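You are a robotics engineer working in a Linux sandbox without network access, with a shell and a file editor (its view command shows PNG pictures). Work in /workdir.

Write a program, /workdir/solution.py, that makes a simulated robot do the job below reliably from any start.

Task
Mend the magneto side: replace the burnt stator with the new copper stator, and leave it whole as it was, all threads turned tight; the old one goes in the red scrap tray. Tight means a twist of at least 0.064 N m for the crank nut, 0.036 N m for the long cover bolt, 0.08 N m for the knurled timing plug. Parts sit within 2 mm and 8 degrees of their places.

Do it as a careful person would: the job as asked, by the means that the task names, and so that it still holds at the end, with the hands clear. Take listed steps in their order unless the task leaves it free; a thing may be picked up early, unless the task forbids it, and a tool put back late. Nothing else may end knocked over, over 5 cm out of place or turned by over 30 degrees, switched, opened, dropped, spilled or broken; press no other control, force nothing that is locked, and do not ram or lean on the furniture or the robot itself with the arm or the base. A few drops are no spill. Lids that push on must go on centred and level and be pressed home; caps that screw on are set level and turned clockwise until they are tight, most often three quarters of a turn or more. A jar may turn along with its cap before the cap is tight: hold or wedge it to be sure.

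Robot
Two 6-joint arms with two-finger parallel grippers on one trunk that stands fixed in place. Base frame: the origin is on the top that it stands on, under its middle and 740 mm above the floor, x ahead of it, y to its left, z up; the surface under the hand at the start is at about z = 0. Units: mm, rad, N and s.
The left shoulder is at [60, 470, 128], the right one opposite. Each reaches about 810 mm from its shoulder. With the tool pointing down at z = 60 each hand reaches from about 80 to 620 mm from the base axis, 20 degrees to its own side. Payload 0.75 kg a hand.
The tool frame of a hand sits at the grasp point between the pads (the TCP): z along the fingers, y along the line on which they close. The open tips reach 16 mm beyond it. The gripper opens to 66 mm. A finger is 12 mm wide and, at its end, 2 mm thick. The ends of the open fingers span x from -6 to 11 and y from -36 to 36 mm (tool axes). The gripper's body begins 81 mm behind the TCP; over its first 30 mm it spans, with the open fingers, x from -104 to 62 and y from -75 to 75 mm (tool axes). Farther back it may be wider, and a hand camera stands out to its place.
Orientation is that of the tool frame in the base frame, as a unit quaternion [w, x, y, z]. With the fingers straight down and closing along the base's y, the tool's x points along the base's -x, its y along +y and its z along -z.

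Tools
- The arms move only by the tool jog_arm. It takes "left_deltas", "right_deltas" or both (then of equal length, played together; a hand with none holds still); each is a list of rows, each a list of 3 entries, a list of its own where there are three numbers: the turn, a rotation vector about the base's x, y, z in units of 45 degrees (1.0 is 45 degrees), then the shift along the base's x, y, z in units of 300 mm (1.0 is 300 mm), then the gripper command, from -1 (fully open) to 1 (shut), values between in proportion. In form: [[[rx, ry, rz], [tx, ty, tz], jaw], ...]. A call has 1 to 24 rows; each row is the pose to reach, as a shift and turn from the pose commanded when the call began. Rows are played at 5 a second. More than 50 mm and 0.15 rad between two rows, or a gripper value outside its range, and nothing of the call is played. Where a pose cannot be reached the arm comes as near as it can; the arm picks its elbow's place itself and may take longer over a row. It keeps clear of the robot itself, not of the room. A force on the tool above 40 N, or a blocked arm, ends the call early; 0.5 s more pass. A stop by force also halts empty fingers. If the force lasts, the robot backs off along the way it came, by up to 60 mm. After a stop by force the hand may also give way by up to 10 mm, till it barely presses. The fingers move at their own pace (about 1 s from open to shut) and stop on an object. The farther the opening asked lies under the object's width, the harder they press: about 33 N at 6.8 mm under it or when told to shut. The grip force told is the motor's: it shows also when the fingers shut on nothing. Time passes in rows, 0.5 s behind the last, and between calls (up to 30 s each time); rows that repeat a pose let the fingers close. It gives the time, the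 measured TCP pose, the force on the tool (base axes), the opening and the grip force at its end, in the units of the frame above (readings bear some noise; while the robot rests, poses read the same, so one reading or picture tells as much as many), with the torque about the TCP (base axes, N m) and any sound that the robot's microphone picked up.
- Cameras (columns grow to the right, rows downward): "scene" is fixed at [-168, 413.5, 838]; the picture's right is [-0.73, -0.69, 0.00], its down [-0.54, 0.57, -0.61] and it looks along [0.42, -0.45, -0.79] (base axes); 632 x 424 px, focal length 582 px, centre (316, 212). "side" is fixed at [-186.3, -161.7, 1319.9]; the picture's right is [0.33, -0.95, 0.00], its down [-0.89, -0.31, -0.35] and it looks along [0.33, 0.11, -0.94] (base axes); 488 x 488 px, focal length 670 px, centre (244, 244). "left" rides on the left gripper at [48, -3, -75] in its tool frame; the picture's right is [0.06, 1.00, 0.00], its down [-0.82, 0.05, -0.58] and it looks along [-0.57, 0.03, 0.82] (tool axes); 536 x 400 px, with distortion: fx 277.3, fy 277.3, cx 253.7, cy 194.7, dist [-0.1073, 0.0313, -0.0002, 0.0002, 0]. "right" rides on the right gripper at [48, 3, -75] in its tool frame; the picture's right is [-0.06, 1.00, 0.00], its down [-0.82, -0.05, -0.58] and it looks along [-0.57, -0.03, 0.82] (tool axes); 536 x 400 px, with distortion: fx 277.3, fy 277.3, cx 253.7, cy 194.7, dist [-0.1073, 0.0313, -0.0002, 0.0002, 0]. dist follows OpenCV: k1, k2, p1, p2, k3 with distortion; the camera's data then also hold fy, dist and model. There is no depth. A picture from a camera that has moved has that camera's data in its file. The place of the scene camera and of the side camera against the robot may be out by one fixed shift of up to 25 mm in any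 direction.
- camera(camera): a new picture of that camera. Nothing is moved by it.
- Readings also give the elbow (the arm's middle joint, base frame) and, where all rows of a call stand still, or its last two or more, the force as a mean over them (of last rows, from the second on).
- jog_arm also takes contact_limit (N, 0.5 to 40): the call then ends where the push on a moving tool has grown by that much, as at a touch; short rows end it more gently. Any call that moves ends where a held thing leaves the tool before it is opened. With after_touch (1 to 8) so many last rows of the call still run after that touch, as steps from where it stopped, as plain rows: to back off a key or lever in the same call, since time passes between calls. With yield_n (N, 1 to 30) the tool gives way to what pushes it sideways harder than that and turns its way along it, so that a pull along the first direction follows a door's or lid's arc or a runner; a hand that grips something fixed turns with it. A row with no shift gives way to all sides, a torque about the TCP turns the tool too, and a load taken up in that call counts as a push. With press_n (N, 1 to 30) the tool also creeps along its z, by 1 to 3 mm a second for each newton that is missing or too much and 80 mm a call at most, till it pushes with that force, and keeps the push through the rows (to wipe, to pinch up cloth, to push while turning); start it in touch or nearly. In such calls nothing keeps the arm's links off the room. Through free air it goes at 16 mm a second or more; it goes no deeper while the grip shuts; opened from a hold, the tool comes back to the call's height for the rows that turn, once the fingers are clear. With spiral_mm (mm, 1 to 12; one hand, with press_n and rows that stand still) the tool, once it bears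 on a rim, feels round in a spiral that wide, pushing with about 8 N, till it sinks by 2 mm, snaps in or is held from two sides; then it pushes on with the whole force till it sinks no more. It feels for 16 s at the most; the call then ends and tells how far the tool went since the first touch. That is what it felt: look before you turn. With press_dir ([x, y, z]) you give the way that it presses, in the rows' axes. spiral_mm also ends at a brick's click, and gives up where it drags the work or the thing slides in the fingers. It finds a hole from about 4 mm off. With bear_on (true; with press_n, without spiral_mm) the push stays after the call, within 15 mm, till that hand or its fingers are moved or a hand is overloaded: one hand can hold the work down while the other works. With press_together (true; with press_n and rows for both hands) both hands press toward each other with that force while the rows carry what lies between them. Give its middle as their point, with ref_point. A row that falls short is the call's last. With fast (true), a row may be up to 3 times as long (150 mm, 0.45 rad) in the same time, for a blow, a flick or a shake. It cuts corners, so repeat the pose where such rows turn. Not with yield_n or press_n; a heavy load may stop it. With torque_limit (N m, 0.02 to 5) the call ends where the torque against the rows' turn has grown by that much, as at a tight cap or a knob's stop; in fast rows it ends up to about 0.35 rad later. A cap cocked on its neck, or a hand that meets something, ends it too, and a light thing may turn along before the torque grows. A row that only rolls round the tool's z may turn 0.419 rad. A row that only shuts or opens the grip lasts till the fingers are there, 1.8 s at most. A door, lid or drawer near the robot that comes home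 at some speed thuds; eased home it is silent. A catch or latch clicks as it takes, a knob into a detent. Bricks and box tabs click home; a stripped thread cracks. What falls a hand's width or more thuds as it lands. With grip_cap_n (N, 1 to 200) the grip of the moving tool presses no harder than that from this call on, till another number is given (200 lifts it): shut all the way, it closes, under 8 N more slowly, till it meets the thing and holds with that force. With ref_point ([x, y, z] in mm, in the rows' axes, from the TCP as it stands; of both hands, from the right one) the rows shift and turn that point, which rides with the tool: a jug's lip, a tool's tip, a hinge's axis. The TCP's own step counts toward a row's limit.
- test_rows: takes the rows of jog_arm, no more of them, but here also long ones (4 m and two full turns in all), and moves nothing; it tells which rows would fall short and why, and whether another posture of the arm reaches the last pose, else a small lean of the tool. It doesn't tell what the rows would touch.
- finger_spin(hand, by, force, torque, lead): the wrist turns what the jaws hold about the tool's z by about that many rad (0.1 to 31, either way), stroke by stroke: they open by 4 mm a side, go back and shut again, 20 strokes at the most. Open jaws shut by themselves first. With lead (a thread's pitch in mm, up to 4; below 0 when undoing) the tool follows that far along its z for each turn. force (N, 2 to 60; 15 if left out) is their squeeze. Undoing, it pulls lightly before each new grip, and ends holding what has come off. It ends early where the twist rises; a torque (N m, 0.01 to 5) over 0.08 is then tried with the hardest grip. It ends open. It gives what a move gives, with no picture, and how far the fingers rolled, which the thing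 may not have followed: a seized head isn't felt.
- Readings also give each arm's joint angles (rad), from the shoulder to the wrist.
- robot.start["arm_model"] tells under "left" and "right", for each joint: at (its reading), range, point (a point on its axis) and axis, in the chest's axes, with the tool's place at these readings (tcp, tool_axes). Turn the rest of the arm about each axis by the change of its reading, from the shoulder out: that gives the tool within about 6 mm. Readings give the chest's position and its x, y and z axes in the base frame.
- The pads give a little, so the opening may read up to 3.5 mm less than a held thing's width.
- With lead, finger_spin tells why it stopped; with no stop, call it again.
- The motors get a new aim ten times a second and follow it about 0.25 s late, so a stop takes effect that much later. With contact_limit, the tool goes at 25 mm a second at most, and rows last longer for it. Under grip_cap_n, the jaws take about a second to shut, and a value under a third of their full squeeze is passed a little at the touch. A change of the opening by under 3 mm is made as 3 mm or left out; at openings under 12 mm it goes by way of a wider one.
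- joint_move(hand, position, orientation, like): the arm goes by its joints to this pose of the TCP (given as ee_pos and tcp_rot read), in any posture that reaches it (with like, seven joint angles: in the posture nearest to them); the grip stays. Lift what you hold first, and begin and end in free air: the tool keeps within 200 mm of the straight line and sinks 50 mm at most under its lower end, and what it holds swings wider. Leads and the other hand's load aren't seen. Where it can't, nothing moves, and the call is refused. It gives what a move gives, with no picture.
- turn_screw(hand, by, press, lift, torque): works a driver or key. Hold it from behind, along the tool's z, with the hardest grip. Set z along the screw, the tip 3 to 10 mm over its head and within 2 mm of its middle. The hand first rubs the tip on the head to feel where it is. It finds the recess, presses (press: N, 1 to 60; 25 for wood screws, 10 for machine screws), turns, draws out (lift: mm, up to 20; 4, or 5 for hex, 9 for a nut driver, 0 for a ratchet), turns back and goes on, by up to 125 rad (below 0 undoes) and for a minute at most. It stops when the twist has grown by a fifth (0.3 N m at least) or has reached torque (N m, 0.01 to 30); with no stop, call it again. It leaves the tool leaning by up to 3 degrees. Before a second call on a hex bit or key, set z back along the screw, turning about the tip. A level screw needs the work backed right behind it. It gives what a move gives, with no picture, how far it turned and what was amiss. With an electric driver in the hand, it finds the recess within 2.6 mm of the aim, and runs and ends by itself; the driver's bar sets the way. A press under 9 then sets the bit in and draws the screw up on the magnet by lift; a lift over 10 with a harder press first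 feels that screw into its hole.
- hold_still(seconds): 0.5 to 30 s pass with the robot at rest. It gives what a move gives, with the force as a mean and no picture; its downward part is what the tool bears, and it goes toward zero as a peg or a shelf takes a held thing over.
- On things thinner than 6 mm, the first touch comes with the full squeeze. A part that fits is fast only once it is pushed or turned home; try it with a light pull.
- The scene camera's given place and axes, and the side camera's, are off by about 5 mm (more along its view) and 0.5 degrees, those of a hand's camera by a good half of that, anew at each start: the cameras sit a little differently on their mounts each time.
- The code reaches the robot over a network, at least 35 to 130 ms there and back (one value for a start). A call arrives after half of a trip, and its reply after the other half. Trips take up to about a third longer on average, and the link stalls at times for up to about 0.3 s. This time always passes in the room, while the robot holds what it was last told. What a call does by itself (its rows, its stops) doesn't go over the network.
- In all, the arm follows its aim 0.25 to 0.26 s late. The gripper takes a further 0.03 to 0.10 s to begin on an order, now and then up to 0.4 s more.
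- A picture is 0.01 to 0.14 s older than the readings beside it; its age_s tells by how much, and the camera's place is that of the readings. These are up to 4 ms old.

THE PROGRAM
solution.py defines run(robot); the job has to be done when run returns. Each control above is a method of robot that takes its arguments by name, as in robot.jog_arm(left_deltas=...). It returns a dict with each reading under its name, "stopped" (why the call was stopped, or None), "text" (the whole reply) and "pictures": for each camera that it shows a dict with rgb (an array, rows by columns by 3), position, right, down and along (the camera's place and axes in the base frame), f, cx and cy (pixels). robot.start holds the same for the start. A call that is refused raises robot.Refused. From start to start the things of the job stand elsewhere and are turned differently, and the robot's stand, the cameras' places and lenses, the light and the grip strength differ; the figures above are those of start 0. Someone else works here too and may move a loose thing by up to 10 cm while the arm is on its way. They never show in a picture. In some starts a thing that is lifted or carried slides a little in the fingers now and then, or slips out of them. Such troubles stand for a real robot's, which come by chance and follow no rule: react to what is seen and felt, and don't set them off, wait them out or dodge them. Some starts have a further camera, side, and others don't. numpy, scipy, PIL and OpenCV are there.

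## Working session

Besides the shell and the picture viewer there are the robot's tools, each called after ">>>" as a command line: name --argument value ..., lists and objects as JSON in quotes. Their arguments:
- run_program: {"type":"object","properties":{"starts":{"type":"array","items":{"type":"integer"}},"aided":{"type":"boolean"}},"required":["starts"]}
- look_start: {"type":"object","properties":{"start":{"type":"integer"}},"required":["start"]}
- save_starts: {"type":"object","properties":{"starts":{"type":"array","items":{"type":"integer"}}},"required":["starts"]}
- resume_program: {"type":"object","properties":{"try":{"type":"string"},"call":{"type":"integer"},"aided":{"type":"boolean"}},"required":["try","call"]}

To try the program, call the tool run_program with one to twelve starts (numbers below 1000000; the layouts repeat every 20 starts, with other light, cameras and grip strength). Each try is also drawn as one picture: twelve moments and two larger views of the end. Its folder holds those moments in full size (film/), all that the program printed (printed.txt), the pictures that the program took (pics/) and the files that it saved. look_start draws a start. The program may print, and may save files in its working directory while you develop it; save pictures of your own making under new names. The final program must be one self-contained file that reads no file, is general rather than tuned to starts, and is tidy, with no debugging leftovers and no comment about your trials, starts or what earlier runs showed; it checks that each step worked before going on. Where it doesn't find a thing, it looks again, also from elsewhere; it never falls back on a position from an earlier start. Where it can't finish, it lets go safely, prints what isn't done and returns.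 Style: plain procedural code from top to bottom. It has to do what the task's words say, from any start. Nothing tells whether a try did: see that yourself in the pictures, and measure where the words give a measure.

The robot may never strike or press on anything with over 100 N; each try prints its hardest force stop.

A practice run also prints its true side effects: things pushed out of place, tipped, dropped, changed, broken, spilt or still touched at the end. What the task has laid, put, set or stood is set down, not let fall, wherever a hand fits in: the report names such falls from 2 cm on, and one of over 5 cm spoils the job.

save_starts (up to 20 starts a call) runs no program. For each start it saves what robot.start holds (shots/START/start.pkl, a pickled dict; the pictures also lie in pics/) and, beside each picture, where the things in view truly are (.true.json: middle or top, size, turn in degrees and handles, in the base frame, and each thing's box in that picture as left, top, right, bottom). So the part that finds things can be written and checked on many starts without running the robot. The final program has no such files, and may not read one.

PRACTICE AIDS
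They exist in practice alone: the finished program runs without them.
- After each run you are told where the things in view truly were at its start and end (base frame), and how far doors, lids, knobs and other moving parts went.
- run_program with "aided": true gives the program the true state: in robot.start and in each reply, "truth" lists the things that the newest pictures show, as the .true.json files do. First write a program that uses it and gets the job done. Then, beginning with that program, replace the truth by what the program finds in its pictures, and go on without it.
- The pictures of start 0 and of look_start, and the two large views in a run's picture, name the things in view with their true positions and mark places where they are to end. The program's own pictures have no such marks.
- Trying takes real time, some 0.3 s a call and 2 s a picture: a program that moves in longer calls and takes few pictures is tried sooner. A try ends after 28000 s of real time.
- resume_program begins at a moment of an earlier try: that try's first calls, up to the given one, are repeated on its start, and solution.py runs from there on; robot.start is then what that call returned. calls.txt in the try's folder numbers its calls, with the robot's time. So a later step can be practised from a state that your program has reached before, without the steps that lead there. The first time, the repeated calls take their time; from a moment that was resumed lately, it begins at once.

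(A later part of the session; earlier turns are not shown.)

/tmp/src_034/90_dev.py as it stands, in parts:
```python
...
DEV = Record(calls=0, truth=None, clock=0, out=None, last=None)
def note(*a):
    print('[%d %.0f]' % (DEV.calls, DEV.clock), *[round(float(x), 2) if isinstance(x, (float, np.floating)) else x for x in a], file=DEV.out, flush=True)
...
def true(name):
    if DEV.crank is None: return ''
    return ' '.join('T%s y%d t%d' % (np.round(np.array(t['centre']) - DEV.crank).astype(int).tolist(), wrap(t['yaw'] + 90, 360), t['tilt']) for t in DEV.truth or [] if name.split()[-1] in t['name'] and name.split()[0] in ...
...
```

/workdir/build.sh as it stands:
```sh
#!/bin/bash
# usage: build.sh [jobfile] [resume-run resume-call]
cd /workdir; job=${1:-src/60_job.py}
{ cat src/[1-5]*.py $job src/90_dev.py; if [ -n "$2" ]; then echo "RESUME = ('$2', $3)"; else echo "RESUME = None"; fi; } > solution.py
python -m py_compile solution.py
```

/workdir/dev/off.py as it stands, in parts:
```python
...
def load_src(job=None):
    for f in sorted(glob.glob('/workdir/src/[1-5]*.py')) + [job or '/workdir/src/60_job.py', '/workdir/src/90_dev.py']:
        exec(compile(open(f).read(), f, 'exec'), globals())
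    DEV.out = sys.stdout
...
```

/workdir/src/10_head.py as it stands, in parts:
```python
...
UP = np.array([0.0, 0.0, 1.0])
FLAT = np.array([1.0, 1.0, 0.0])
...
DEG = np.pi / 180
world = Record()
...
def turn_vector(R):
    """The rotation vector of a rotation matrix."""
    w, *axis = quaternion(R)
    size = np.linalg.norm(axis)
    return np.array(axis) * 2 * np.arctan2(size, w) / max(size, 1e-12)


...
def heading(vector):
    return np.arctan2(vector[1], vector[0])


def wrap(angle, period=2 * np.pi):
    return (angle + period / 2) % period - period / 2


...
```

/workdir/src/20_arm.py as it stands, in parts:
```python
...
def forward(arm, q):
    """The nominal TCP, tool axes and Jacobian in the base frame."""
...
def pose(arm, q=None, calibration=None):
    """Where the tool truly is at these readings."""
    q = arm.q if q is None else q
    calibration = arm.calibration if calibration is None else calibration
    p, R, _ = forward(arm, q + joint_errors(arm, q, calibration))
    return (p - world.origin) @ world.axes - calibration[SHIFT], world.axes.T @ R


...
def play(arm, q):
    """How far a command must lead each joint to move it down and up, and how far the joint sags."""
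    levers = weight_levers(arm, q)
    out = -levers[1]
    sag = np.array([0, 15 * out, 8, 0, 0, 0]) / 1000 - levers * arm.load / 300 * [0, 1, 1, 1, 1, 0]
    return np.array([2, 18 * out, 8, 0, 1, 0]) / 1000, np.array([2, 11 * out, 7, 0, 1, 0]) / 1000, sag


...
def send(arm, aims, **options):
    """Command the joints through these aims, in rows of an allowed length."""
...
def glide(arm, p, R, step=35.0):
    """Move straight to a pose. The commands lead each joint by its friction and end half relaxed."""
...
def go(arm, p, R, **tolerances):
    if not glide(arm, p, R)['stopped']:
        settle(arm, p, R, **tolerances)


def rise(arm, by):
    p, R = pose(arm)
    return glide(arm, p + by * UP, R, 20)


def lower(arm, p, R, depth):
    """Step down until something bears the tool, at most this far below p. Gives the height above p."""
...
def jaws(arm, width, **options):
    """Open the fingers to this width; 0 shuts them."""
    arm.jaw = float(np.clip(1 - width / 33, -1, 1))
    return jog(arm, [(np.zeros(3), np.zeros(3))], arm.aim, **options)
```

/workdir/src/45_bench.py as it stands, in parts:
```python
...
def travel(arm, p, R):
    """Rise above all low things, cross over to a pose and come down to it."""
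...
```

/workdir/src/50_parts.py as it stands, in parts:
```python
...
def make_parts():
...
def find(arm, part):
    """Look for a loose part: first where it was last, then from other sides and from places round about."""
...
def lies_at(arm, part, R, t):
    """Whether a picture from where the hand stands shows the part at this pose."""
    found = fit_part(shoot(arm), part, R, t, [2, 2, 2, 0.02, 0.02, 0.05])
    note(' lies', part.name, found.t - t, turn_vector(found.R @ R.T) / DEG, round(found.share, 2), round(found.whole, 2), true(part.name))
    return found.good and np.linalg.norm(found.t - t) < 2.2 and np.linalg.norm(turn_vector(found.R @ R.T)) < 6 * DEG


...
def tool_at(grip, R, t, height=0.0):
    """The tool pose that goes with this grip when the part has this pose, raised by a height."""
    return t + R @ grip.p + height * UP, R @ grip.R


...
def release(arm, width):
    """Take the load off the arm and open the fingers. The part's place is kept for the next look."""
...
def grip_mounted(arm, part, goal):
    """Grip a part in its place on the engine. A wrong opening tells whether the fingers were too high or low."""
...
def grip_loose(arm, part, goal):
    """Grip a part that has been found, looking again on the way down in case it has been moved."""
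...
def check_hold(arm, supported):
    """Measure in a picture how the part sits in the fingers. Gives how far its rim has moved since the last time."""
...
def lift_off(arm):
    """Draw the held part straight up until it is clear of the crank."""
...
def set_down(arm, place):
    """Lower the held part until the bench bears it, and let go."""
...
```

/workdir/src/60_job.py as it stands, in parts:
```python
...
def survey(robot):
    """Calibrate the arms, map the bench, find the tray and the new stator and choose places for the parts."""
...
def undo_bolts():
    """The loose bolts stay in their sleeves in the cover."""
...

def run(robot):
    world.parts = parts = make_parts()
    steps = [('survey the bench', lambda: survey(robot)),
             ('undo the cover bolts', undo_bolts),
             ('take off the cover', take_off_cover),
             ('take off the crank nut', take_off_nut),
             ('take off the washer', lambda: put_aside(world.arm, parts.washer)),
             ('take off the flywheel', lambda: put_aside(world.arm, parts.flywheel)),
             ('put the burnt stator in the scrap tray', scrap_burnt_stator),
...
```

```bash
cd /workdir; cat > dev/job_cover.py <<'E'
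exec(open('/workdir/src/60_job.py').read()) if False else None
E
python - <<'E'
s=open('/workdir/src/60_job.py').read()
s=s[:s.index('def run(robot):')]+'''
def creep(arm, p, R, lever, first, wiggle=0.0):
    q, (p0, R0) = arm.q, pose(arm)
    _, axes, J = forward(arm, q)
    J[:3] += np.cross(J[3:].T, lever * axes[:, 2]).T
    miss = np.r_[world.axes @ (p - p0 + lever * (R - R0)[:, 2]), world.axes @ turn_vector(R @ R0.T)]
    weights = np.array([1, 1, 1, 100, 100, 100])
    change = np.r_[0, np.linalg.lstsq(J[:, 1:] * weights[:, None], miss * weights, rcond=None)[0]]
    aim = arm.aim.copy()
    if first:
        down, up, sag = play(arm, q)
        aim[1:3] = (q + np.where(change > 0, up, -down) - sag)[1:3]
        aim[3:5] = (q - sag)[3:5] if first > 1 else aim[3:5]
    w = np.r_[np.zeros(5), wiggle]
    if wiggle:
        return send(arm, [aim + change * 0.25 + w, aim + change * 0.5 + w, aim + change * 0.75 - w, aim + change - w, aim + change])
    return send(arm, [aim + change / 2, aim + change])

def state(arm, tag):
    part = arm.held; p, R = pose(arm); A = R @ part.grip.R.T; t = p - A @ part.grip.p
    c = [o for o in DEV.truth if 'domed' in o['name']]; B = sorted([o for o in DEV.truth if 'bolt' in o['name']], key=lambda o: o['centre'][0])
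    f = lambda o: '%s y%d t%d' % (np.round(np.array(o['centre']) - DEV.crank).astype(int).tolist(), wrap(o['yaw'] + 90, 360), o['tilt'])
    note(tag, '(%.1f %.1f %.1f) y%.1f t%.1f' % (t[0], t[1], t[2] - 60, heading(A[:, 0]) / DEG, np.arccos(A[2, 2]) / DEG), *[f(o) + ' |' for o in c + B])

def run(robot):
    world.parts = parts = make_parts(); cover = parts.cover
    survey(robot); undo_bolts(); arm = world.arm
    rng = np.random.default_rng(int(abs(robot.start['left_ee_pos'][0] * 1000)))
    for cycle in range(14):
        up, down, bench = int(rng.integers(3)), int(rng.integers(4)), cycle % 2 == 1
        note('== cycle', cycle, 'up', up, 'down', down, 'bench', bench)
        try:
            cover.mounted = True
            grip_mounted(arm, cover, (np.eye(3), cover.spot))
            if not arm.held: note('NOGRIP'); break
            p, R = pose(arm)
            cover.grip = Record(R=R, p=p - cover.seat)
            if up:
                for k in range(12):
                    creep(arm, p * FLAT + (pose(arm)[0][2] + 2) * UP, R, 85, 2 * (k == 0), 0.8 * DEG * (up == 2)); state(arm, ' up')
                    if pose(arm)[0][2] > p[2] + 15: break
            else:
                glide(arm, p + 12 * UP, R, 12); state(arm, ' up')
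            glide(arm, p + 30 * UP, R, 12); state(arm, 'UP%d' % up)
            if bench:
                lift_off(arm); set_down(arm, cover.spot)
                for _ in range(3):
                    if not arm.held and find(arm, cover): grip_loose(arm, cover, (np.eye(3), cover.seat))
                check_hold(arm, True)
                travel(arm, *tool_at(cover.grip, np.eye(3), cover.seat, 68))
            check_hold(arm, False)
            if down == 0:
                go(arm, *tool_at(cover.grip, np.eye(3), cover.seat, 25), within=1.2, height_within=3.0)
                go(arm, *tool_at(cover.grip, np.eye(3), cover.seat, 17), within=0.6, height_within=2.0); state(arm, ' dn')
                lower(arm, *tool_at(cover.grip, np.eye(3), cover.seat), 10)
            else:
                go(arm, *tool_at(cover.grip, np.eye(3), cover.seat, 24), within=1.0, height_within=3.0)
                p, R = tool_at(cover.grip, np.eye(3), cover.seat); lag = 0
                for k in range(24):
                    z = pose(arm)[0][2]
                    creep(arm, p * FLAT + (z - 2) * UP, R, 85, k == 0, 0.6 * DEG * (down == 2 and z < p[2] + 13)); state(arm, ' dn')
                    lag = max(0, lag + 2 - (z - pose(arm)[0][2]) - 0.3) if k > 2 else 0
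                    if lag > 3 or (down == 3 and pose(arm)[0][2] < p[2] + 9): break
            state(arm, 'DOWN%d' % down)
            release(arm, cover.opening); rise(arm, 45); jaws(arm, 66)
            note('END', true('cover'), true('cover bolt'), true('plug'))
            if not lies_at(arm, cover, np.eye(3), cover.seat): note('NOTSEATED')
        except Lost as trouble:
            note('LOST', trouble, true('cover')); release(arm, 66); rise(arm, 30)
            if 'T[-1, ' not in true('cover') or ' 94]' not in true('cover'): break
'''
open('/workdir/dev/job_cover.py','w').write(s)
E
./build.sh dev/job_cover.py
```

```text
(no output)
```

>>> run_program --starts '[114,117,104,106,108,113,118,101]' --aided true

```text
start 114: the program ran to its end; ended at 646 s after 428 calls; force stops 0; side effects: none; picture: runs/037_start114/film.png
truly, at the start (base frame, mm): small sprocket middle [270.0, -72.0, 69.0], turned -90.0 degrees; domed magneto cover middle [244.0, 69.0, 94.0], turned -90.0 degrees; neutral switch middle [200.0, -65.0, 64.0], turned -90.0 degrees; copper stator middle [122.0, -193.0, 8.0], turned -21.0 degrees; sprocket collar middle [270.0, -72.0, 81.0], turned -90.0 degrees; long cover bolt middle [316.0, 23.0, 88.0], turned -90.0 degrees; long cover bolt middle [242.0, 140.0, 88.0], turned -90.0 degrees; long cover bolt middle [177.0, 18.0, 88.0], turned -90.0 degrees; knurled timing plug middle [245.0, 60.0, 130.0], turned -90.0 degrees; mag scrap top [189.0, 297.0, 4.0], turned -72.0 degrees; leaflet middle [494.0, 51.0, 133.0], turned -94.0 degrees; red scrap tray middle [189.0, 297.0, 11.0], turned -72.0 degrees
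truly, at the end (base frame, mm): small sprocket middle [270.0, -72.0, 69.0], turned -90.0 degrees; domed magneto cover middle [244.0, 70.0, 99.0], turned -87.0 degrees; neutral switch middle [200.0, -65.0, 64.0], turned -90.0 degrees; copper stator middle [122.0, -193.0, 8.0], turned -21.0 degrees; sprocket collar middle [270.0, -72.0, 81.0], turned -90.0 degrees; long cover bolt middle [318.0, 27.0, 97.0], turned 51.0 degrees; long cover bolt middle [239.0, 141.0, 94.0], turned 104.0 degrees; long cover bolt middle [178.0, 16.0, 97.0], turned 92.0 degrees; knurled timing plug middle [243.0, 61.0, 135.0], turned -87.0 degrees; mag scrap top [189.0, 297.0, 4.0], turned -72.0 degrees; leaflet middle [494.0, 51.0, 133.0], turned -94.0 degrees; red scrap tray middle [189.0, 297.0, 11.0], turned -72.0 degrees

start 117: the program ran to its end; ended at 762 s after 527 calls; force stops 0; side effects: none; picture: runs/037_start117/film.png
truly, at the start (base frame, mm): small sprocket middle [220.0, -172.0, 69.0], turned -90.0 degrees; domed magneto cover middle [194.0, -31.0, 94.0], turned -90.0 degrees; neutral switch middle [150.0, -165.0, 64.0], turned -90.0 degrees; copper stator middle [97.0, -286.0, 8.0], turned 107.0 degrees; sprocket collar middle [220.0, -172.0, 81.0], turned -90.0 degrees; long cover bolt middle [266.0, -77.0, 88.0], turned -90.0 degrees; long cover bolt middle [192.0, 40.0, 88.0], turned -90.0 degrees; long cover bolt middle [127.0, -82.0, 88.0], turned -90.0 degrees; knurled timing plug middle [195.0, -40.0, 130.0], turned -90.0 degrees; mag scrap top [205.0, 167.0, 4.0], turned -91.0 degrees; leaflet middle [442.0, -168.0, 133.0], turned -81.0 degrees
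truly, at the end (base frame, mm): small sprocket middle [220.0, -172.0, 69.0], turned -90.0 degrees; domed magneto cover middle [194.0, -29.0, 100.0], turned -93.0 degrees; neutral switch middle [150.0, -165.0, 64.0], turned -90.0 degrees; copper stator middle [97.0, -286.0, 8.0], turned 107.0 degrees; sprocket collar middle [220.0, -172.0, 81.0], turned -90.0 degrees; long cover bolt middle [263.0, -79.0, 96.0], turned 65.0 degrees; long cover bolt middle [304.0, 83.0, 5.0], turned 116.0 degrees; long cover bolt middle [124.0, -76.0, 89.0], turned -148.0 degrees; knurled timing plug middle [194.0, -42.0, 135.0], turned -93.0 degrees; mag scrap top [205.0, 167.0, 4.0], turned -91.0 degrees; red scrap tray middle [205.0, 167.0, 11.0], turned -91.0 degrees; leaflet middle [442.0, -168.0, 133.0], turned -81.0 degrees

start 104: the program ran to its end; ended at 781 s after 532 calls; force stops 0; side effects: none; picture: runs/037_start104/film.png
truly, at the start (base frame, mm): small sprocket middle [220.0, -72.0, 69.0], turned -90.0 degrees; domed magneto cover middle [194.0, 69.0, 94.0], turned -90.0 degrees; neutral switch middle [150.0, -65.0, 64.0], turned -90.0 degrees; copper stator middle [178.0, -201.0, 8.0], turned 177.0 degrees; sprocket collar middle [220.0, -72.0, 81.0], turned -90.0 degrees; long cover bolt middle [266.0, 22.0, 88.0], turned -90.0 degrees; long cover bolt middle [192.0, 140.0, 88.0], turned -90.0 degrees; long cover bolt middle [127.0, 18.0, 88.0], turned -90.0 degrees; knurled timing plug middle [195.0, 60.0, 130.0], turned -90.0 degrees; mag scrap top [188.0, 295.0, 4.0], turned -95.0 degrees; leaflet middle [489.0, 122.0, 133.0], turned -86.0 degrees; red scrap tray middle [188.0, 295.0, 11.0], turned -95.0 degrees
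truly, at the end (base frame, mm): small sprocket middle [220.0, -72.0, 69.0], turned -90.0 degrees; domed magneto cover middle [193.0, 69.0, 94.0], turned -90.0 degrees; neutral switch middle [150.0, -65.0, 64.0], turned -90.0 degrees; copper stator middle [178.0, -201.0, 8.0], turned 177.0 degrees; sprocket collar middle [220.0, -72.0, 81.0], turned -90.0 degrees; long cover bolt middle [266.0, 22.0, 94.0], turned -99.0 degrees; long cover bolt middle [192.0, 140.0, 94.0], turned -136.0 degrees; long cover bolt middle [127.0, 18.0, 93.0], turned -174.0 degrees; knurled timing plug middle [194.0, 61.0, 130.0], turned -77.0 degrees; mag scrap top [188.0, 295.0, 4.0], turned -95.0 degrees; red scrap tray middle [188.0, 295.0, 11.0], turned -95.0 degrees; leaflet middle [489.0, 122.0, 133.0], turned -86.0 degrees

start 106: the program ran to its end; ended at 824 s after 566 calls; force stops 1, the hardest at 40 N; side effects: none; picture: runs/037_start106/film.png
truly, at the start (base frame, mm): small sprocket middle [270.0, -172.0, 69.0], turned -90.0 degrees; domed magneto cover middle [244.0, -31.0, 94.0], turned -90.0 degrees; neutral switch middle [200.0, -165.0, 64.0], turned -90.0 degrees; copper stator middle [34.0, -192.0, 8.0], turned -62.0 degrees; sprocket collar middle [270.0, -172.0, 81.0], turned -90.0 degrees; long cover bolt middle [316.0, -78.0, 88.0], turned -90.0 degrees; long cover bolt middle [242.0, 40.0, 88.0], turned -90.0 degrees; long cover bolt middle [177.0, -82.0, 88.0], turned -90.0 degrees; knurled timing plug middle [245.0, -40.0, 130.0], turned -90.0 degrees; mag scrap top [177.0, 214.0, 4.0], turned -87.0 degrees; leaflet middle [492.0, -195.0, 133.0], turned -93.0 degrees; red scrap tray middle [177.0, 214.0, 11.0], turned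 -87.0 degrees
truly, at the end (base frame, mm): small sprocket middle [270.0, -172.0, 69.0], turned -90.0 degrees; domed magneto cover middle [245.0, -31.0, 99.0], turned -91.0 degrees; neutral switch middle [200.0, -165.0, 64.0], turned -90.0 degrees; copper stator middle [34.0, -192.0, 8.0], turned -62.0 degrees; sprocket collar middle [270.0, -172.0, 81.0], turned -90.0 degrees; long cover bolt middle [315.0, -78.0, 94.0], turned -119.0 degrees; long cover bolt middle [244.0, 41.0, 96.0], turned -15.0 degrees; long cover bolt middle [177.0, -81.0, 96.0], turned 164.0 degrees; knurled timing plug middle [248.0, -40.0, 135.0], turned -82.0 degrees; mag scrap top [177.0, 214.0, 4.0], turned -87.0 degrees; leaflet middle [492.0, -195.0, 133.0], turned -93.0 degrees; red scrap tray middle [177.0, 214.0, 11.0], turned -87.0 degrees

start 108: the program ran to its end; ended at 1389 s after 988 calls; force stops 0; side effects: mag plug is still touched; picture: runs/037_start108/film.png
truly, at the start (base frame, mm): small sprocket middle [270.0, -72.0, 69.0], turned -90.0 degrees; domed magneto cover middle [244.0, 69.0, 94.0], turned -90.0 degrees; neutral switch middle [200.0, -65.0, 64.0], turned -90.0 degrees; copper stator middle [159.0, -247.0, 8.0], turned 62.0 degrees; sprocket collar middle [270.0, -72.0, 81.0], turned -90.0 degrees; long cover bolt middle [316.0, 22.0, 88.0], turned -90.0 degrees; long cover bolt middle [242.0, 140.0, 88.0], turned -90.0 degrees; long cover bolt middle [177.0, 18.0, 88.0], turned -90.0 degrees; knurled timing plug middle [245.0, 60.0, 130.0], turned -90.0 degrees; mag scrap top [311.0, 272.0, 4.0], turned -89.0 degrees; red scrap tray middle [311.0, 272.0, 11.0], turned -89.0 degrees; leaflet middle [498.0, -1.0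, 133.0], turned -90.0 degrees
truly, at the end (base frame, mm): small flywheel middle [245.0, 60.0, 75.0], turned -90.0 degrees; small sprocket middle [270.0, -72.0, 69.0], turned -90.0 degrees; domed magneto cover middle [500.0, 343.0, 71.0], turned -90.0 degrees; neutral switch middle [200.0, -65.0, 64.0], turned -90.0 degrees; copper stator middle [159.0, -247.0, 8.0], turned 62.0 degrees; pick-up coil middle [303.0, 60.0, 64.0], turned -90.0 degrees; sprocket collar middle [270.0, -72.0, 81.0], turned -90.0 degrees; crank nut middle [245.0, 60.0, 103.0], turned -90.0 degrees; long cover bolt middle [571.0, 297.0, 68.0], turned -83.0 degrees; long cover bolt middle [498.0, 415.0, 63.0], turned 74.0 degrees; long cover bolt middle [433.0, 292.0, 64.0], turned -31.0 degrees; knurled timing plug middle [499.0, 336.0, 107.0], turned -90.0 degrees; mag scrap top [311.0, 272.0, 4.0], turned -89.0 degrees; red scrap tray middle [311.0, 272.0, 11.0], turned -89.0 degrees; leaflet middle [498.0, -1.0, 133.0], turned -90.0 degrees
CRASH e 1673, in run
    lift_off(arm); set_down(arm, cover.spot)
                   ~~~~~~~~^^^^^^^^^^^^^^^^^
  File "solution.py", line 1259, in set_down
    raise Stuck(f'the {part.name} meets something where it is to be set down')
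<run_path>.Stuck: the cover meets something where it is to be set down

start 113: the program ran to its end; ended at 482 s after 301 calls; force stops 0; side effects: none; picture: runs/037_start113/film.png
truly, at the start (base frame, mm): small sprocket middle [220.0, -122.0, 69.0], turned -90.0 degrees; domed magneto cover middle [194.0, 19.0, 94.0], turned -90.0 degrees; neutral switch middle [150.0, -115.0, 64.0], turned -90.0 degrees; copper stator middle [139.0, -290.0, 8.0], turned -44.0 degrees; sprocket collar middle [220.0, -122.0, 81.0], turned -90.0 degrees; long cover bolt middle [266.0, -27.0, 88.0], turned -90.0 degrees; long cover bolt middle [192.0, 90.0, 88.0], turned -90.0 degrees; long cover bolt middle [127.0, -32.0, 88.0], turned -90.0 degrees; knurled timing plug middle [195.0, 10.0, 130.0], turned -90.0 degrees; mag scrap top [283.0, 243.0, 4.0], turned -87.0 degrees; leaflet middle [444.0, -108.0, 133.0], turned -77.0 degrees; red scrap tray middle [283.0, 243.0, 11.0], turned -87.0 degrees
truly, at the end (base frame, mm): small sprocket middle [220.0, -122.0, 69.0], turned -90.0 degrees; domed magneto cover middle [196.0, 20.0, 101.0], turned -91.0 degrees; neutral switch middle [150.0, -115.0, 64.0], turned -90.0 degrees; copper stator middle [139.0, -290.0, 8.0], turned -44.0 degrees; sprocket collar middle [220.0, -122.0, 81.0], turned -90.0 degrees; long cover bolt middle [266.0, -27.0, 93.0], turned 146.0 degrees; long cover bolt middle [195.0, 91.0, 97.0], turned -29.0 degrees; long cover bolt middle [127.0, -30.0, 97.0], turned -158.0 degrees; knurled timing plug middle [197.0, 11.0, 136.0], turned -90.0 degrees; mag scrap top [283.0, 243.0, 4.0], turned -87.0 degrees; leaflet middle [444.0, -108.0, 133.0], turned -77.0 degrees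; red scrap tray middle [283.0, 243.0, 11.0], turned -87.0 degrees

start 118: the program ran to its end; ended at 702 s after 460 calls; force stops 0; side effects: none; picture: runs/037_start118/film.png
truly, at the start (base frame, mm): small sprocket middle [220.0, -122.0, 69.0], turned -90.0 degrees; domed magneto cover middle [194.0, 19.0, 94.0], turned -90.0 degrees; neutral switch middle [150.0, -115.0, 64.0], turned -90.0 degrees; copper stator middle [83.0, -246.0, 8.0], turned -126.0 degrees; sprocket collar middle [220.0, -122.0, 81.0], turned -90.0 degrees; long cover bolt middle [266.0, -27.0, 88.0], turned -90.0 degrees; long cover bolt middle [192.0, 90.0, 88.0], turned -90.0 degrees; long cover bolt middle [127.0, -32.0, 88.0], turned -90.0 degrees; knurled timing plug middle [195.0, 10.0, 130.0], turned -90.0 degrees; mag scrap top [161.0, 241.0, 4.0], turned -109.0 degrees; leaflet middle [483.0, 63.0, 133.0], turned -98.0 degrees; red scrap tray middle [161.0, 241.0, 11.0], turned -109.0 degrees
truly, at the end (base frame, mm): small sprocket middle [220.0, -122.0, 69.0], turned -90.0 degrees; domed magneto cover middle [193.0, 20.0, 100.0], turned -89.0 degrees; neutral switch middle [150.0, -115.0, 64.0], turned -90.0 degrees; copper stator middle [83.0, -246.0, 8.0], turned -126.0 degrees; sprocket collar middle [220.0, -122.0, 81.0], turned -90.0 degrees; long cover bolt middle [265.0, -24.0, 97.0], turned 163.0 degrees; long cover bolt middle [189.0, 91.0, 97.0], turned 152.0 degrees; long cover bolt middle [127.0, -32.0, 94.0], turned -137.0 degrees; knurled timing plug middle [192.0, 11.0, 136.0], turned -88.0 degrees; mag scrap top [161.0, 241.0, 4.0], turned -109.0 degrees; red scrap tray middle [161.0, 241.0, 11.0], turned -109.0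 degrees; leaflet middle [483.0, 63.0, 133.0], turned -98.0 degrees

start 101: the program ran to its end; ended at 1216 s after 941 calls; force stops 1, the hardest at 40 N; side effects: none; picture: runs/037_start101/film.png
truly, at the start (base frame, mm): small sprocket middle [270.0, -72.0, 69.0], turned -90.0 degrees; domed magneto cover middle [244.0, 69.0, 94.0], turned -90.0 degrees; neutral switch middle [200.0, -65.0, 64.0], turned -90.0 degrees; copper stator middle [101.0, -218.0, 8.0], turned -178.0 degrees; sprocket collar middle [270.0, -72.0, 81.0], turned -90.0 degrees; long cover bolt middle [316.0, 22.0, 88.0], turned -90.0 degrees; long cover bolt middle [242.0, 140.0, 88.0], turned -90.0 degrees; long cover bolt middle [177.0, 18.0, 88.0], turned -90.0 degrees; knurled timing plug middle [245.0, 60.0, 130.0], turned -90.0 degrees; mag scrap top [315.0, 306.0, 4.0], turned -82.0 degrees; leaflet middle [475.0, -77.0, 133.0], turned -83.0 degrees; red scrap tray middle [315.0, 306.0, 11.0], turned -82.0 degrees
truly, at the end (base frame, mm): small sprocket middle [270.0, -72.0, 69.0], turned -90.0 degrees; hollow dowel middle [175.0, 101.0, 60.0], turned -88.0 degrees; domed magneto cover middle [247.0, 67.0, 101.0], turned -97.0 degrees; neutral switch middle [200.0, -65.0, 64.0], turned -90.0 degrees; copper stator middle [101.0, -218.0, 8.0], turned -178.0 degrees; sprocket collar middle [270.0, -72.0, 81.0], turned -90.0 degrees; long cover bolt middle [312.0, 12.0, 96.0], turned 33.0 degrees; long cover bolt middle [254.0, 138.0, 100.0], turned -16.0 degrees; long cover bolt middle [174.0, 24.0, 91.0], turned -10.0 degrees; knurled timing plug middle [247.0, 56.0, 136.0], turned -91.0 degrees; mag scrap top [315.0, 306.0, 4.0], turned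 -82.0 degrees; leaflet middle [475.0, -77.0, 133.0], turned -83.0 degrees; red scrap tray middle [315.0, 306.0, 11.0], turned -82.0 degrees
```

```bash
cd /workdir; for r in runs/037_*; do echo "--- $r"; grep "== cycle\|UP[0-9]\|DOWN[0-9]\|LOST\|NOTSEATED\|NOGRIP\|heard\|STOP" $r/log.txt | awk '/== cycle/{printf "\n%s b%s: ", $5, substr($11,1,1); next} /UP[0-9]|DOWN[0-9]/{printf "%s z%s %s %s %s %s %s | ", $3, $6, $9,$10,$11,$12,$13; next} {printf "%s ", $3}'; echo; done
```

```text
--- runs/037_start101

0 bF: UP2 z29.7) [0, 8, 124] y0 t0 | DOWN2 z16.1) [-1, 8, 110] y1 t0 | 
1 bT: UP0 z27.9) [0, 8, 121] y0 t0 | DOWN3 z8.5) [0, 9, 102] y0 t0 | 
2 bF: UP2 z28.0) [-1, 10, 122] y0 t1 | DOWN2 z0.1) [-1, 9, 94] y0 t0 | 
3 bT: UP0 z28.2) [0, 7, 121] y0 t2 | DOWN1 z0.0) [-1, 8, 94] y0 t0 | 
4 bF: UP1 z28.8) [-1, 8, 123] y0 t1 | DOWN0 z-0.0) [0, 8, 94] y0 t0 | 
5 bT: UP1 z30.3) [-1, 8, 124] y0 t0 | DOWN0 z0.0) [-1, 8, 94] y0 t0 | 
6 bF: UP1 z28.5) [0, 7, 122] y0 t1 | DOWN3 z6.4) [-1, 9, 100] y0 t1 | 
7 bT: UP0 z27.9) [0, 8, 120] y-1 t1 | DOWN2 z5.2) [-1, 9, 99] y0 t0 | 
8 bF: UP0 z27.5) [0, 7, 121] y-1 t1 | DOWN3 z7.0) [-1, 10, 101] y-2 t2 | 
9 bT: UP1 z29.6) [-1, 7, 129] y-1 t4 | DOWN2 z3.0) [-1, 8, 97] y0 t0 | 
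10 bF: UP0 z28.5) [-1, 8, 118] y-3 t2 | DOWN1 z9.8) [-1, 11, 100] y-3 t4 | NOTSEATED 
11 bT: UP1 z29.9) [-1, 10, 130] y-2 t4 | DOWN1 z4.5) [-1, 8, 98] y0 t1 | 
12 bF: UP2 z28.9) [-1, 8, 122] y0 t1 | DOWN0 z0.2) [0, 8, 94] y0 t0 | 
13 bT: UP1 z31.2) [-1, 8, 125] y-1 t2 | STOP DOWN1 z8.8) [1, 5, 103] y-5 t2 | NOTSEATED 
--- runs/037_start104

0 bF: UP0 z30.2) [-1, 8, 123] y0 t2 | DOWN3 z7.9) [-1, 9, 102] y0 t0 | NOTSEATED 
1 bT: UP2 z30.5) [0, 9, 130] y-3 t4 | DOWN3 z8.3) [-1, 9, 102] y0 t0 | 
2 bF: UP2 z31.4) [1, 6, 125] y0 t1 | DOWN2 z14.8) [-1, 9, 109] y0 t0 | 
3 bT: UP0 z29.8) [2, 7, 120] y0 t3 | DOWN1 z2.4) [-1, 9, 95] y0 t1 | 
4 bF: STOP LOST 
5 bT: STOP LOST 
--- runs/037_start106

0 bF: UP2 z29.5) [0, 8, 123] y0 t1 | DOWN1 z4.2) [-1, 8, 98] y0 t0 | 
1 bT: UP2 z30.4) [0, 9, 124] y0 t0 | DOWN3 z15.6) [-1, 8, 110] y0 t1 | 
2 bF: UP1 z32.9) [0, 11, 127] y0 t0 | STOP DOWN0 z5.8) [-1, 8, 97] y0 t1 | 
3 bT: UP2 z32.4) [1, 9, 123] y1 t2 | DOWN0 z0.1) [0, 9, 94] y0 t0 | 
4 bF: UP2 z31.3) [-1, 10, 125] y0 t1 | DOWN3 z9.3) [-1, 8, 103] y-1 t0 | NOTSEATED 
5 bT: NOGRIP 
--- runs/037_start108

0 bF: UP2 z29.5) [-1, 8, 123] y0 t0 | DOWN1 z10.3) [0, 8, 104] y0 t0 | 
1 bT: UP2 z28.1) [0, 8, 122] y0 t0 | DOWN1 z0.1) [-1, 8, 94] y0 t0 | 
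2 bF: UP2 z30.4) [1, 6, 124] y-1 t0 | DOWN2 z19.1) [0, 8, 113] y0 t0 | 
3 bT: UP2 z30.7) [-1, 8, 124] y0 t0 | DOWN3 z6.3) [-2, 9, 100] y0 t1 | 
4 bF: UP1 z29.1) [-1, 8, 122] y0 t2 | DOWN1 z0.0) [-1, 8, 94] y0 t0 | 
5 bT: UP1 z29.7) [-1, 7, 123] y0 t0 | DOWN0 z0.2) [0, 8, 94] y0 t0 | 
6 bF: UP1 z28.0) [0, 8, 121] y0 t0 | DOWN3 z5.8) [-1, 8, 100] y0 t0 | 
7 bT: UP1 z27.2) [0, 8, 121] y0 t1 | DOWN1 z0.2) [0, 8, 94] y0 t0 | 
8 bF: UP2 z29.7) [1, 5, 123] y0 t1 | DOWN2 z0.2) [0, 8, 94] y0 t0 | 
9 bT: UP1 z31.4) [0, 6, 125] y0 t0 | DOWN3 z7.8) [0, 9, 102] y0 t0 | 
10 bF: UP2 z27.8) [-1, 10, 122] y0 t0 | DOWN0 z-0.7) [-1, 9, 94] y0 t0 | 
11 bT: UP1 z27.5) [-1, 10, 121] y0 t0 | DOWN3 z8.5) [-1, 8, 102] y0 t0 | 
12 bF: UP1 z30.2) [-1, 7, 124] y0 t0 | DOWN2 z16.8) [-1, 9, 110] y0 t0 | 
13 bT: UP1 z30.2) [0, 7, 124] y0 t2 | 
--- runs/037_start113

0 bF: UP1 z30.1) [0, 9, 124] y0 t0 | DOWN2 z12.1) [-1, 10, 105] y-1 t3 | NOTSEATED 
1 bT: STOP LOST 
--- runs/037_start114

0 bF: UP2 z30.7) [0, 7, 124] y0 t1 | DOWN0 z-0.6) [-1, 9, 94] y0 t0 | 
1 bT: UP1 z31.3) [-1, 7, 125] y0 t0 | DOWN0 z5.1) [-1, 9, 100] y2 t3 | NOTSEATED 
2 bF: NOGRIP 
--- runs/037_start117

0 bF: UP1 z31.6) [-2, 10, 125] y0 t2 | DOWN1 z-0.2) [0, 8, 94] y0 t0 | 
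1 bT: UP1 z29.3) [-2, 10, 123] y0 t2 | DOWN2 z0.1) [0, 9, 94] y1 t0 | 
2 bF: UP2 z30.1) [1, 9, 124] y0 t1 | DOWN3 z15.6) [-1, 9, 109] y0 t0 | 
3 bT: UP1 z30.1) [0, 10, 124] y0 t1 | DOWN1 z-0.8) [-1, 10, 94] y0 t0 | 
4 bF: UP2 z30.2) [0, 10, 124] y0 t1 | DOWN3 z8.7) [-1, 9, 102] y0 t0 | heard: NOTSEATED 
5 bT: NOGRIP 
--- runs/037_start118

0 bF: UP1 z31.9) [0, 10, 126] y0 t0 | DOWN3 z12.9) [-1, 8, 107] y0 t0 | 
1 bT: UP1 z30.3) [-1, 8, 124] y0 t1 | DOWN0 z-0.1) [0, 9, 94] y0 t0 | 
2 bF: UP1 z31.8) [0, 9, 125] y0 t1 | DOWN0 z8.7) [-2, 11, 104] y2 t2 | NOTSEATED 
3 bT: NOGRIP 
```

```bash
cd /workdir; f(){ sed -n "/== cycle $2 /,/== cycle $(( $2 + 1 )) /p" runs/037_start$1/log.txt | grep -v "sight\|guess\|again\|found" | cut -c1-190; }; f 117 4 | tail -12; echo; f 113 0 | tail -16; echo; f 101 10 | tail -22; echo; f 108 2 | tail -22
```

```text
[467 685]  dn (0.7 0.4 17.0) y-0.1 t0.2 [0, 9, 111] y0 t0 | [-66, -42, 104] y-143 t0 | [-3, 81, 104] y-71 t0 | [72, -36, 105] y-74 t0 |
[468 686]  dn (0.4 -0.3 13.8) y-0.1 t0.1 [-1, 9, 107] y0 t0 | [-66, -42, 101] y-143 t0 | [-3, 80, 101] y-71 t0 | [71, -36, 102] y-74 t0 |
[469 687]  dn (-0.9 0.3 13.6) y0.4 t0.1 [-2, 9, 107] y1 t0 | [-67, -42, 101] y-143 t0 | [-5, 81, 101] y-70 t0 | [71, -35, 101] y-73 t0 |
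[470 688]  dn (-0.2 -0.0 10.9) y0.1 t0.1 [-1, 9, 104] y0 t0 | [-67, -42, 98] y-143 t0 | [-4, 80, 98] y-71 t0 | [71, -36, 98] y-73 t0 |
[471 689]  dn (-0.4 -0.2 9.7) y0.1 t0.1 [-1, 9, 103] y0 t0 | [-67, -42, 97] y-143 t0 | [-4, 80, 96] y-71 t0 | [71, -36, 97] y-73 t0 |
[472 690]  dn (0.2 0.6 8.7) y-0.2 t0.2 [-1, 9, 102] y0 t0 | [-66, -42, 96] y-143 t0 | [-3, 81, 96] y-71 t0 | [71, -36, 96] y-74 t0 |
[472 690] DOWN3 (0.2 0.6 8.7) y-0.2 t0.2 [-1, 9, 102] y0 t0 | [-66, -42, 96] y-143 t0 | [-3, 81, 96] y-71 t0 | [71, -36, 96] y-74 t0 |
[474 692] heard: thud
[476 695] END T[0, 14, 100] y-3 t7 T[69, -36, 96] y154 t8 T[109, 123, 5] y-154 t86 T[-69, -34, 89] y-65 t7 T[0, 1, 135] y-2 t7
[477 695]  lies cover [1.45 0.9  1.35] [-0.07 -1.5  -3.2 ] 0.34 0.25 T[0, 14, 100] y-3 t7
[477 695] NOTSEATED
[477 695] == cycle 5 up 1 down 3 bench True

[260 434]  up (-0.2 0.8 11.9) y-0.3 t0.2 [-1, 10, 106] y0 t0 | [-68, -41, 100] y18 t0 | [-2, 81, 100] y167 t0 | [70, -37, 100] y-172 t0 |
[261 435]  up (0.1 0.7 15.6) y-0.3 t0.1 [0, 10, 109] y0 t0 | [-68, -41, 103] y18 t0 | [-2, 81, 103] y167 t0 | [70, -37, 103] y-172 t0 |
[262 437] UP1 (0.8 -0.9 30.1) y0.1 t0.2 [0, 9, 124] y0 t0 | [-67, -43, 118] y18 t0 | [-2, 79, 117] y167 t0 | [71, -38, 118] y-172 t0 |
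[263 437]  hold cover [ 0.28  0.38 -0.21] [0.05 0.11 0.6 ] 0.86 0.44 T[0, 9, 124] y0 t0
[265 439]  dn (0.7 -0.3 23.0) y-0.0 t0.1 [0, 9, 117] y0 t0 | [-67, -44, 110] y19 t0 | [-3, 79, 110] y168 t0 | [72, -38, 111] y-171 t0 |
[266 440]  dn (0.6 0.3 22.5) y-0.0 t0.0 [0, 9, 116] y0 t0 | [-67, -44, 110] y19 t0 | [-3, 79, 110] y168 t0 | [71, -38, 110] y-171 t0 |
[267 441]  dn (-1.1 -0.3 20.5) y-0.1 t0.3 [-2, 8, 114] y1 t0 | [-68, -44, 108] y19 t0 | [-5, 79, 108] y168 t0 | [70, -38, 108] y-171 t0 |
[268 442]  dn (-0.7 -0.2 16.9) y-0.0 t0.2 [-1, 8, 110] y1 t0 | [-68, -44, 104] y19 t0 | [-4, 79, 104] y168 t0 | [70, -38, 104] y-171 t0 |
[269 443]  dn (-0.9 -0.0 14.2) y-0.1 t0.3 [-1, 9, 108] y1 t0 | [-68, -44, 102] y19 t0 | [-4, 79, 101] y168 t0 | [70, -38, 101] y-171 t0 |
[270 444]  dn (0.5 0.2 9.1) y0.3 t0.1 [0, 9, 103] y1 t0 | [-67, -44, 96] y19 t0 | [-4, 80, 97] y168 t0 | [72, -37, 97] y-171 t0 |
[271 446]  dn (2.3 0.3 12.1) y0.1 t0.5 [-1, 10, 105] y-1 t3 | [-69, -40, 103] y-124 t3 | [-1, 82, 99] y137 t3 | [70, -38, 96] y-143 t4 |
[271 446] DOWN2 (2.3 0.3 12.1) y0.1 t0.5 [-1, 10, 105] y-1 t3 | [-69, -40, 103] y-124 t3 | [-1, 82, 99] y137 t3 | [70, -38, 96] y-143 t4 |
[275 451] END T[1, 10, 99] y-1 t4 T[71, -38, 96] y-142 t5 T[1, 81, 94] y140 t5 T[-67, -40, 97] y-125 t4 T[4, 1, 135] y0 t4
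[276 451]  lies cover [ 1.51 -0.64  1.75] [ 0.03 -1.9  -1.8 ] 0.63 0.46 T[1, 10, 99] y-1 t4
[276 451] NOTSEATED
[276 451] == cycle 1 up 0 down 2 bench True

[731 974] == cycle 10 up 0 down 1 bench False
[739 982] shut cover 28.1 [  1.24  -0.95 145.12] T[-1, 8, 94] y0 t0
[740 984]  up (-0.1 0.3 8.3) y0.5 t0.3 [-1, 9, 102] y0 t1 | [-68, -42, 95] y107 t1 | [-3, 81, 96] y-179 t1 | [71, -38, 94] y-123 t0 |
[741 985] UP0 (0.1 -0.5 28.5) y-0.1 t0.1 [-1, 8, 118] y-3 t2 | [-71, -40, 114] y107 t2 | [0, 79, 112] y179 t2 | [68, -41, 109] y-136 t2 |
[742 985]  hold cover [-1.03 -0.74  3.07] [ 0.39 -0.03  3.  ] 0.49 0.25 T[-1, 8, 118] y-3 t2
[744 987]  dn (-0.1 1.0 22.3) y-0.1 t0.1 [-1, 9, 112] y-3 t2 | [-71, -38, 107] y107 t2 | [0, 81, 106] y179 t2 | [68, -40, 103] y-137 t2 |
[745 988]  dn (0.2 -0.6 21.5) y0.2 t0.2 [-1, 8, 111] y-2 t2 | [-70, -40, 107] y107 t2 | [0, 79, 105] y179 t2 | [68, -41, 102] y-136 t2 |
[746 989]  dn (-0.3 0.3 18.3) y0.2 t0.0 [-1, 8, 108] y-2 t2 | [-71, -39, 104] y107 t2 | [-1, 80, 102] y179 t2 | [68, -40, 99] y-136 t2 |
[747 990]  dn (-0.1 -0.6 17.7) y-0.4 t0.2 [-1, 8, 107] y-3 t2 | [-71, -40, 103] y107 t2 | [0, 79, 101] y178 t2 | [68, -41, 98] y-137 t2 |
[748 991]  dn (0.3 -0.2 15.8) y0.0 t0.1 [-1, 8, 105] y-3 t2 | [-70, -40, 101] y107 t2 | [0, 80, 100] y179 t2 | [68, -41, 97] y-136 t2 |
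[749 992]  dn (-0.1 -0.3 14.7) y0.1 t0.1 [0, 8, 104] y-3 t2 | [-70, -40, 99] y107 t2 | [0, 80, 99] y179 t2 | [69, -40, 97] y-136 t2 |
[750 993]  dn (-1.5 -1.4 12.8) y-0.1 t0.2 [-1, 8, 102] y-3 t2 | [-70, -40, 97] y107 t2 | [0, 80, 99] y179 t2 | [67, -41, 97] y-136 t1 |
[751 994]  dn (-1.3 -2.4 12.2) y-0.1 t0.3 [-1, 8, 102] y-3 t3 | [-70, -40, 97] y107 t3 | [0, 80, 99] y178 t3 | [67, -41, 97] y-136 t1 |
[752 995]  dn (0.1 0.0 10.0) y0.1 t0.4 [-1, 11, 100] y-3 t4 | [-70, -36, 97] y106 t2 | [0, 83, 99] y179 t4 | [69, -39, 97] y-136 t4 |
[753 996]  dn (0.2 -0.1 9.8) y0.1 t0.4 [-1, 11, 100] y-3 t4 | [-70, -37, 97] y106 t3 | [0, 83, 99] y179 t4 | [69, -39, 97] y-136 t4 |
[753 996] DOWN1 (0.2 -0.1 9.8) y0.1 t0.4 [-1, 11, 100] y-3 t4 | [-70, -37, 97] y106 t3 | [0, 83, 99] y179 t4 | [69, -39, 97] y-136 t4 |
[757 1001] END T[0, 11, 100] y-3 t4 T[69, -39, 97] y-136 t4 T[1, 83, 97] y178 t4 T[-69, -37, 97] y106 t4 T[2, 1, 135] y0 t4
[758 1001]  lies cover [-0.56  1.84  2.27] [ 0.01  0.37 -3.9 ] 0.54 0.39 T[0, 11, 100] y-3 t4
[758 1001] NOTSEATED
[758 1001] == cycle 11 up 1 down 1 bench True

[349 578] == cycle 2 up 2 down 2 bench False
[358 588] shut cover 27.9 [  1.36  -1.7  144.8 ] T[-1, 8, 94] y0 t0
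[359 590]  up (0.5 0.2 1.0) y0.3 t0.1 [0, 8, 95] y0 t0 | [-68, -42, 94] y80 t0 | [-3, 80, 94] y-174 t0 | [71, -38, 94] y177 t0 |
[360 592]  up (-0.1 -0.4 4.2) y0.1 t0.1 [-1, 8, 98] y0 t0 | [-68, -42, 94] y80 t0 | [-3, 80, 94] y-174 t0 | [71, -38, 94] y177 t0 |
[361 593]  up (-0.3 0.5 6.5) y-0.1 t0.1 [-1, 8, 100] y0 t0 | [-68, -42, 94] y79 t0 | [-3, 80, 94] y-175 t0 | [71, -38, 94] y177 t0 |
[362 595]  up (0.3 -0.2 7.9) y-0.3 t0.0 [0, 8, 102] y-1 t0 | [-68, -43, 95] y79 t0 | [-3, 80, 95] y-175 t0 | [71, -38, 95] y173 t0 |
[363 597]  up (1.4 -1.3 11.0) y-0.1 t0.4 [1, 7, 105] y0 t0 | [-67, -43, 98] y83 t0 | [-2, 79, 98] y-175 t0 | [72, -39, 99] y172 t0 |
[364 598]  up (-0.5 -0.9 12.1) y0.1 t0.1 [-1, 7, 106] y0 t0 | [-69, -43, 100] y84 t0 | [-4, 79, 99] y-174 t0 | [70, -39, 99] y172 t0 |
[365 600]  up (-0.7 1.2 13.9) y0.2 t0.3 [-1, 9, 108] y0 t0 | [-69, -41, 101] y84 t0 | [-4, 81, 102] y-174 t0 | [70, -36, 101] y172 t0 |
[366 602]  up (0.3 0.4 16.7) y-0.2 t0.1 [0, 8, 110] y-1 t0 | [-68, -41, 104] y83 t0 | [-3, 80, 104] y-175 t0 | [70, -38, 104] y172 t0 |
[367 603] UP2 (1.3 -1.8 30.4) y-0.2 t0.3 [1, 6, 124] y-1 t0 | [-67, -43, 118] y83 t0 | [-2, 78, 117] y-175 t0 | [71, -40, 118] y172 t0 |
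[368 603]  hold cover [-0.14 -0.2   0.15] [0.09 0.2  0.4 ] 0.93 0.45 T[1, 6, 124] y-1 t0
[371 607]  dn (0.1 -0.2 23.8) y-0.1 t0.2 [-1, 8, 117] y0 t0 | [-68, -42, 111] y84 t0 | [-3, 80, 111] y-174 t0 | [70, -37, 111] y172 t0 |
[372 608]  dn (-0.4 0.5 19.3) y0.2 t0.1 [-1, 9, 113] y0 t0 | [-68, -42, 107] y84 t0 | [-4, 81, 107] y-174 t0 | [70, -36, 107] y172 t0 |
[373 609]  dn (-0.3 0.1 19.1) y0.2 t0.2 [-1, 9, 113] y0 t0 | [-68, -42, 106] y84 t0 | [-4, 80, 106] y-174 t0 | [70, -36, 107] y172 t0 |
[374 610]  dn (-0.1 0.1 19.1) y-0.3 t0.2 [-1, 9, 113] y0 t0 | [-68, -41, 107] y83 t0 | [-3, 81, 106] y-175 t0 | [70, -37, 107] y172 t0 |
[375 611]  dn (0.9 -0.2 19.1) y0.1 t0.3 [0, 8, 113] y0 t0 | [-67, -42, 106] y84 t0 | [-3, 80, 106] y-174 t0 | [71, -37, 107] y172 t0 |
[375 611] DOWN2 (0.9 -0.2 19.1) y0.1 t0.3 [0, 8, 113] y0 t0 | [-67, -42, 106] y84 t0 | [-3, 80, 106] y-174 t0 | [71, -37, 107] y172 t0 |
[379 617] END T[0, 9, 94] y0 t0 T[71, -38, 94] y165 t0 T[-3, 80, 94] y-173 t0 T[-68, -42, 94] y85 t0 T[0, 0, 130] y0 t0
[380 617]  lies cover [ 0.47  0.75 -0.04] [ 0.01 -0.1  -0.2 ] 0.89 0.69 T[0, 9, 94] y0 t0
[380 617] == cycle 3 up 2 down 3 bench True
```

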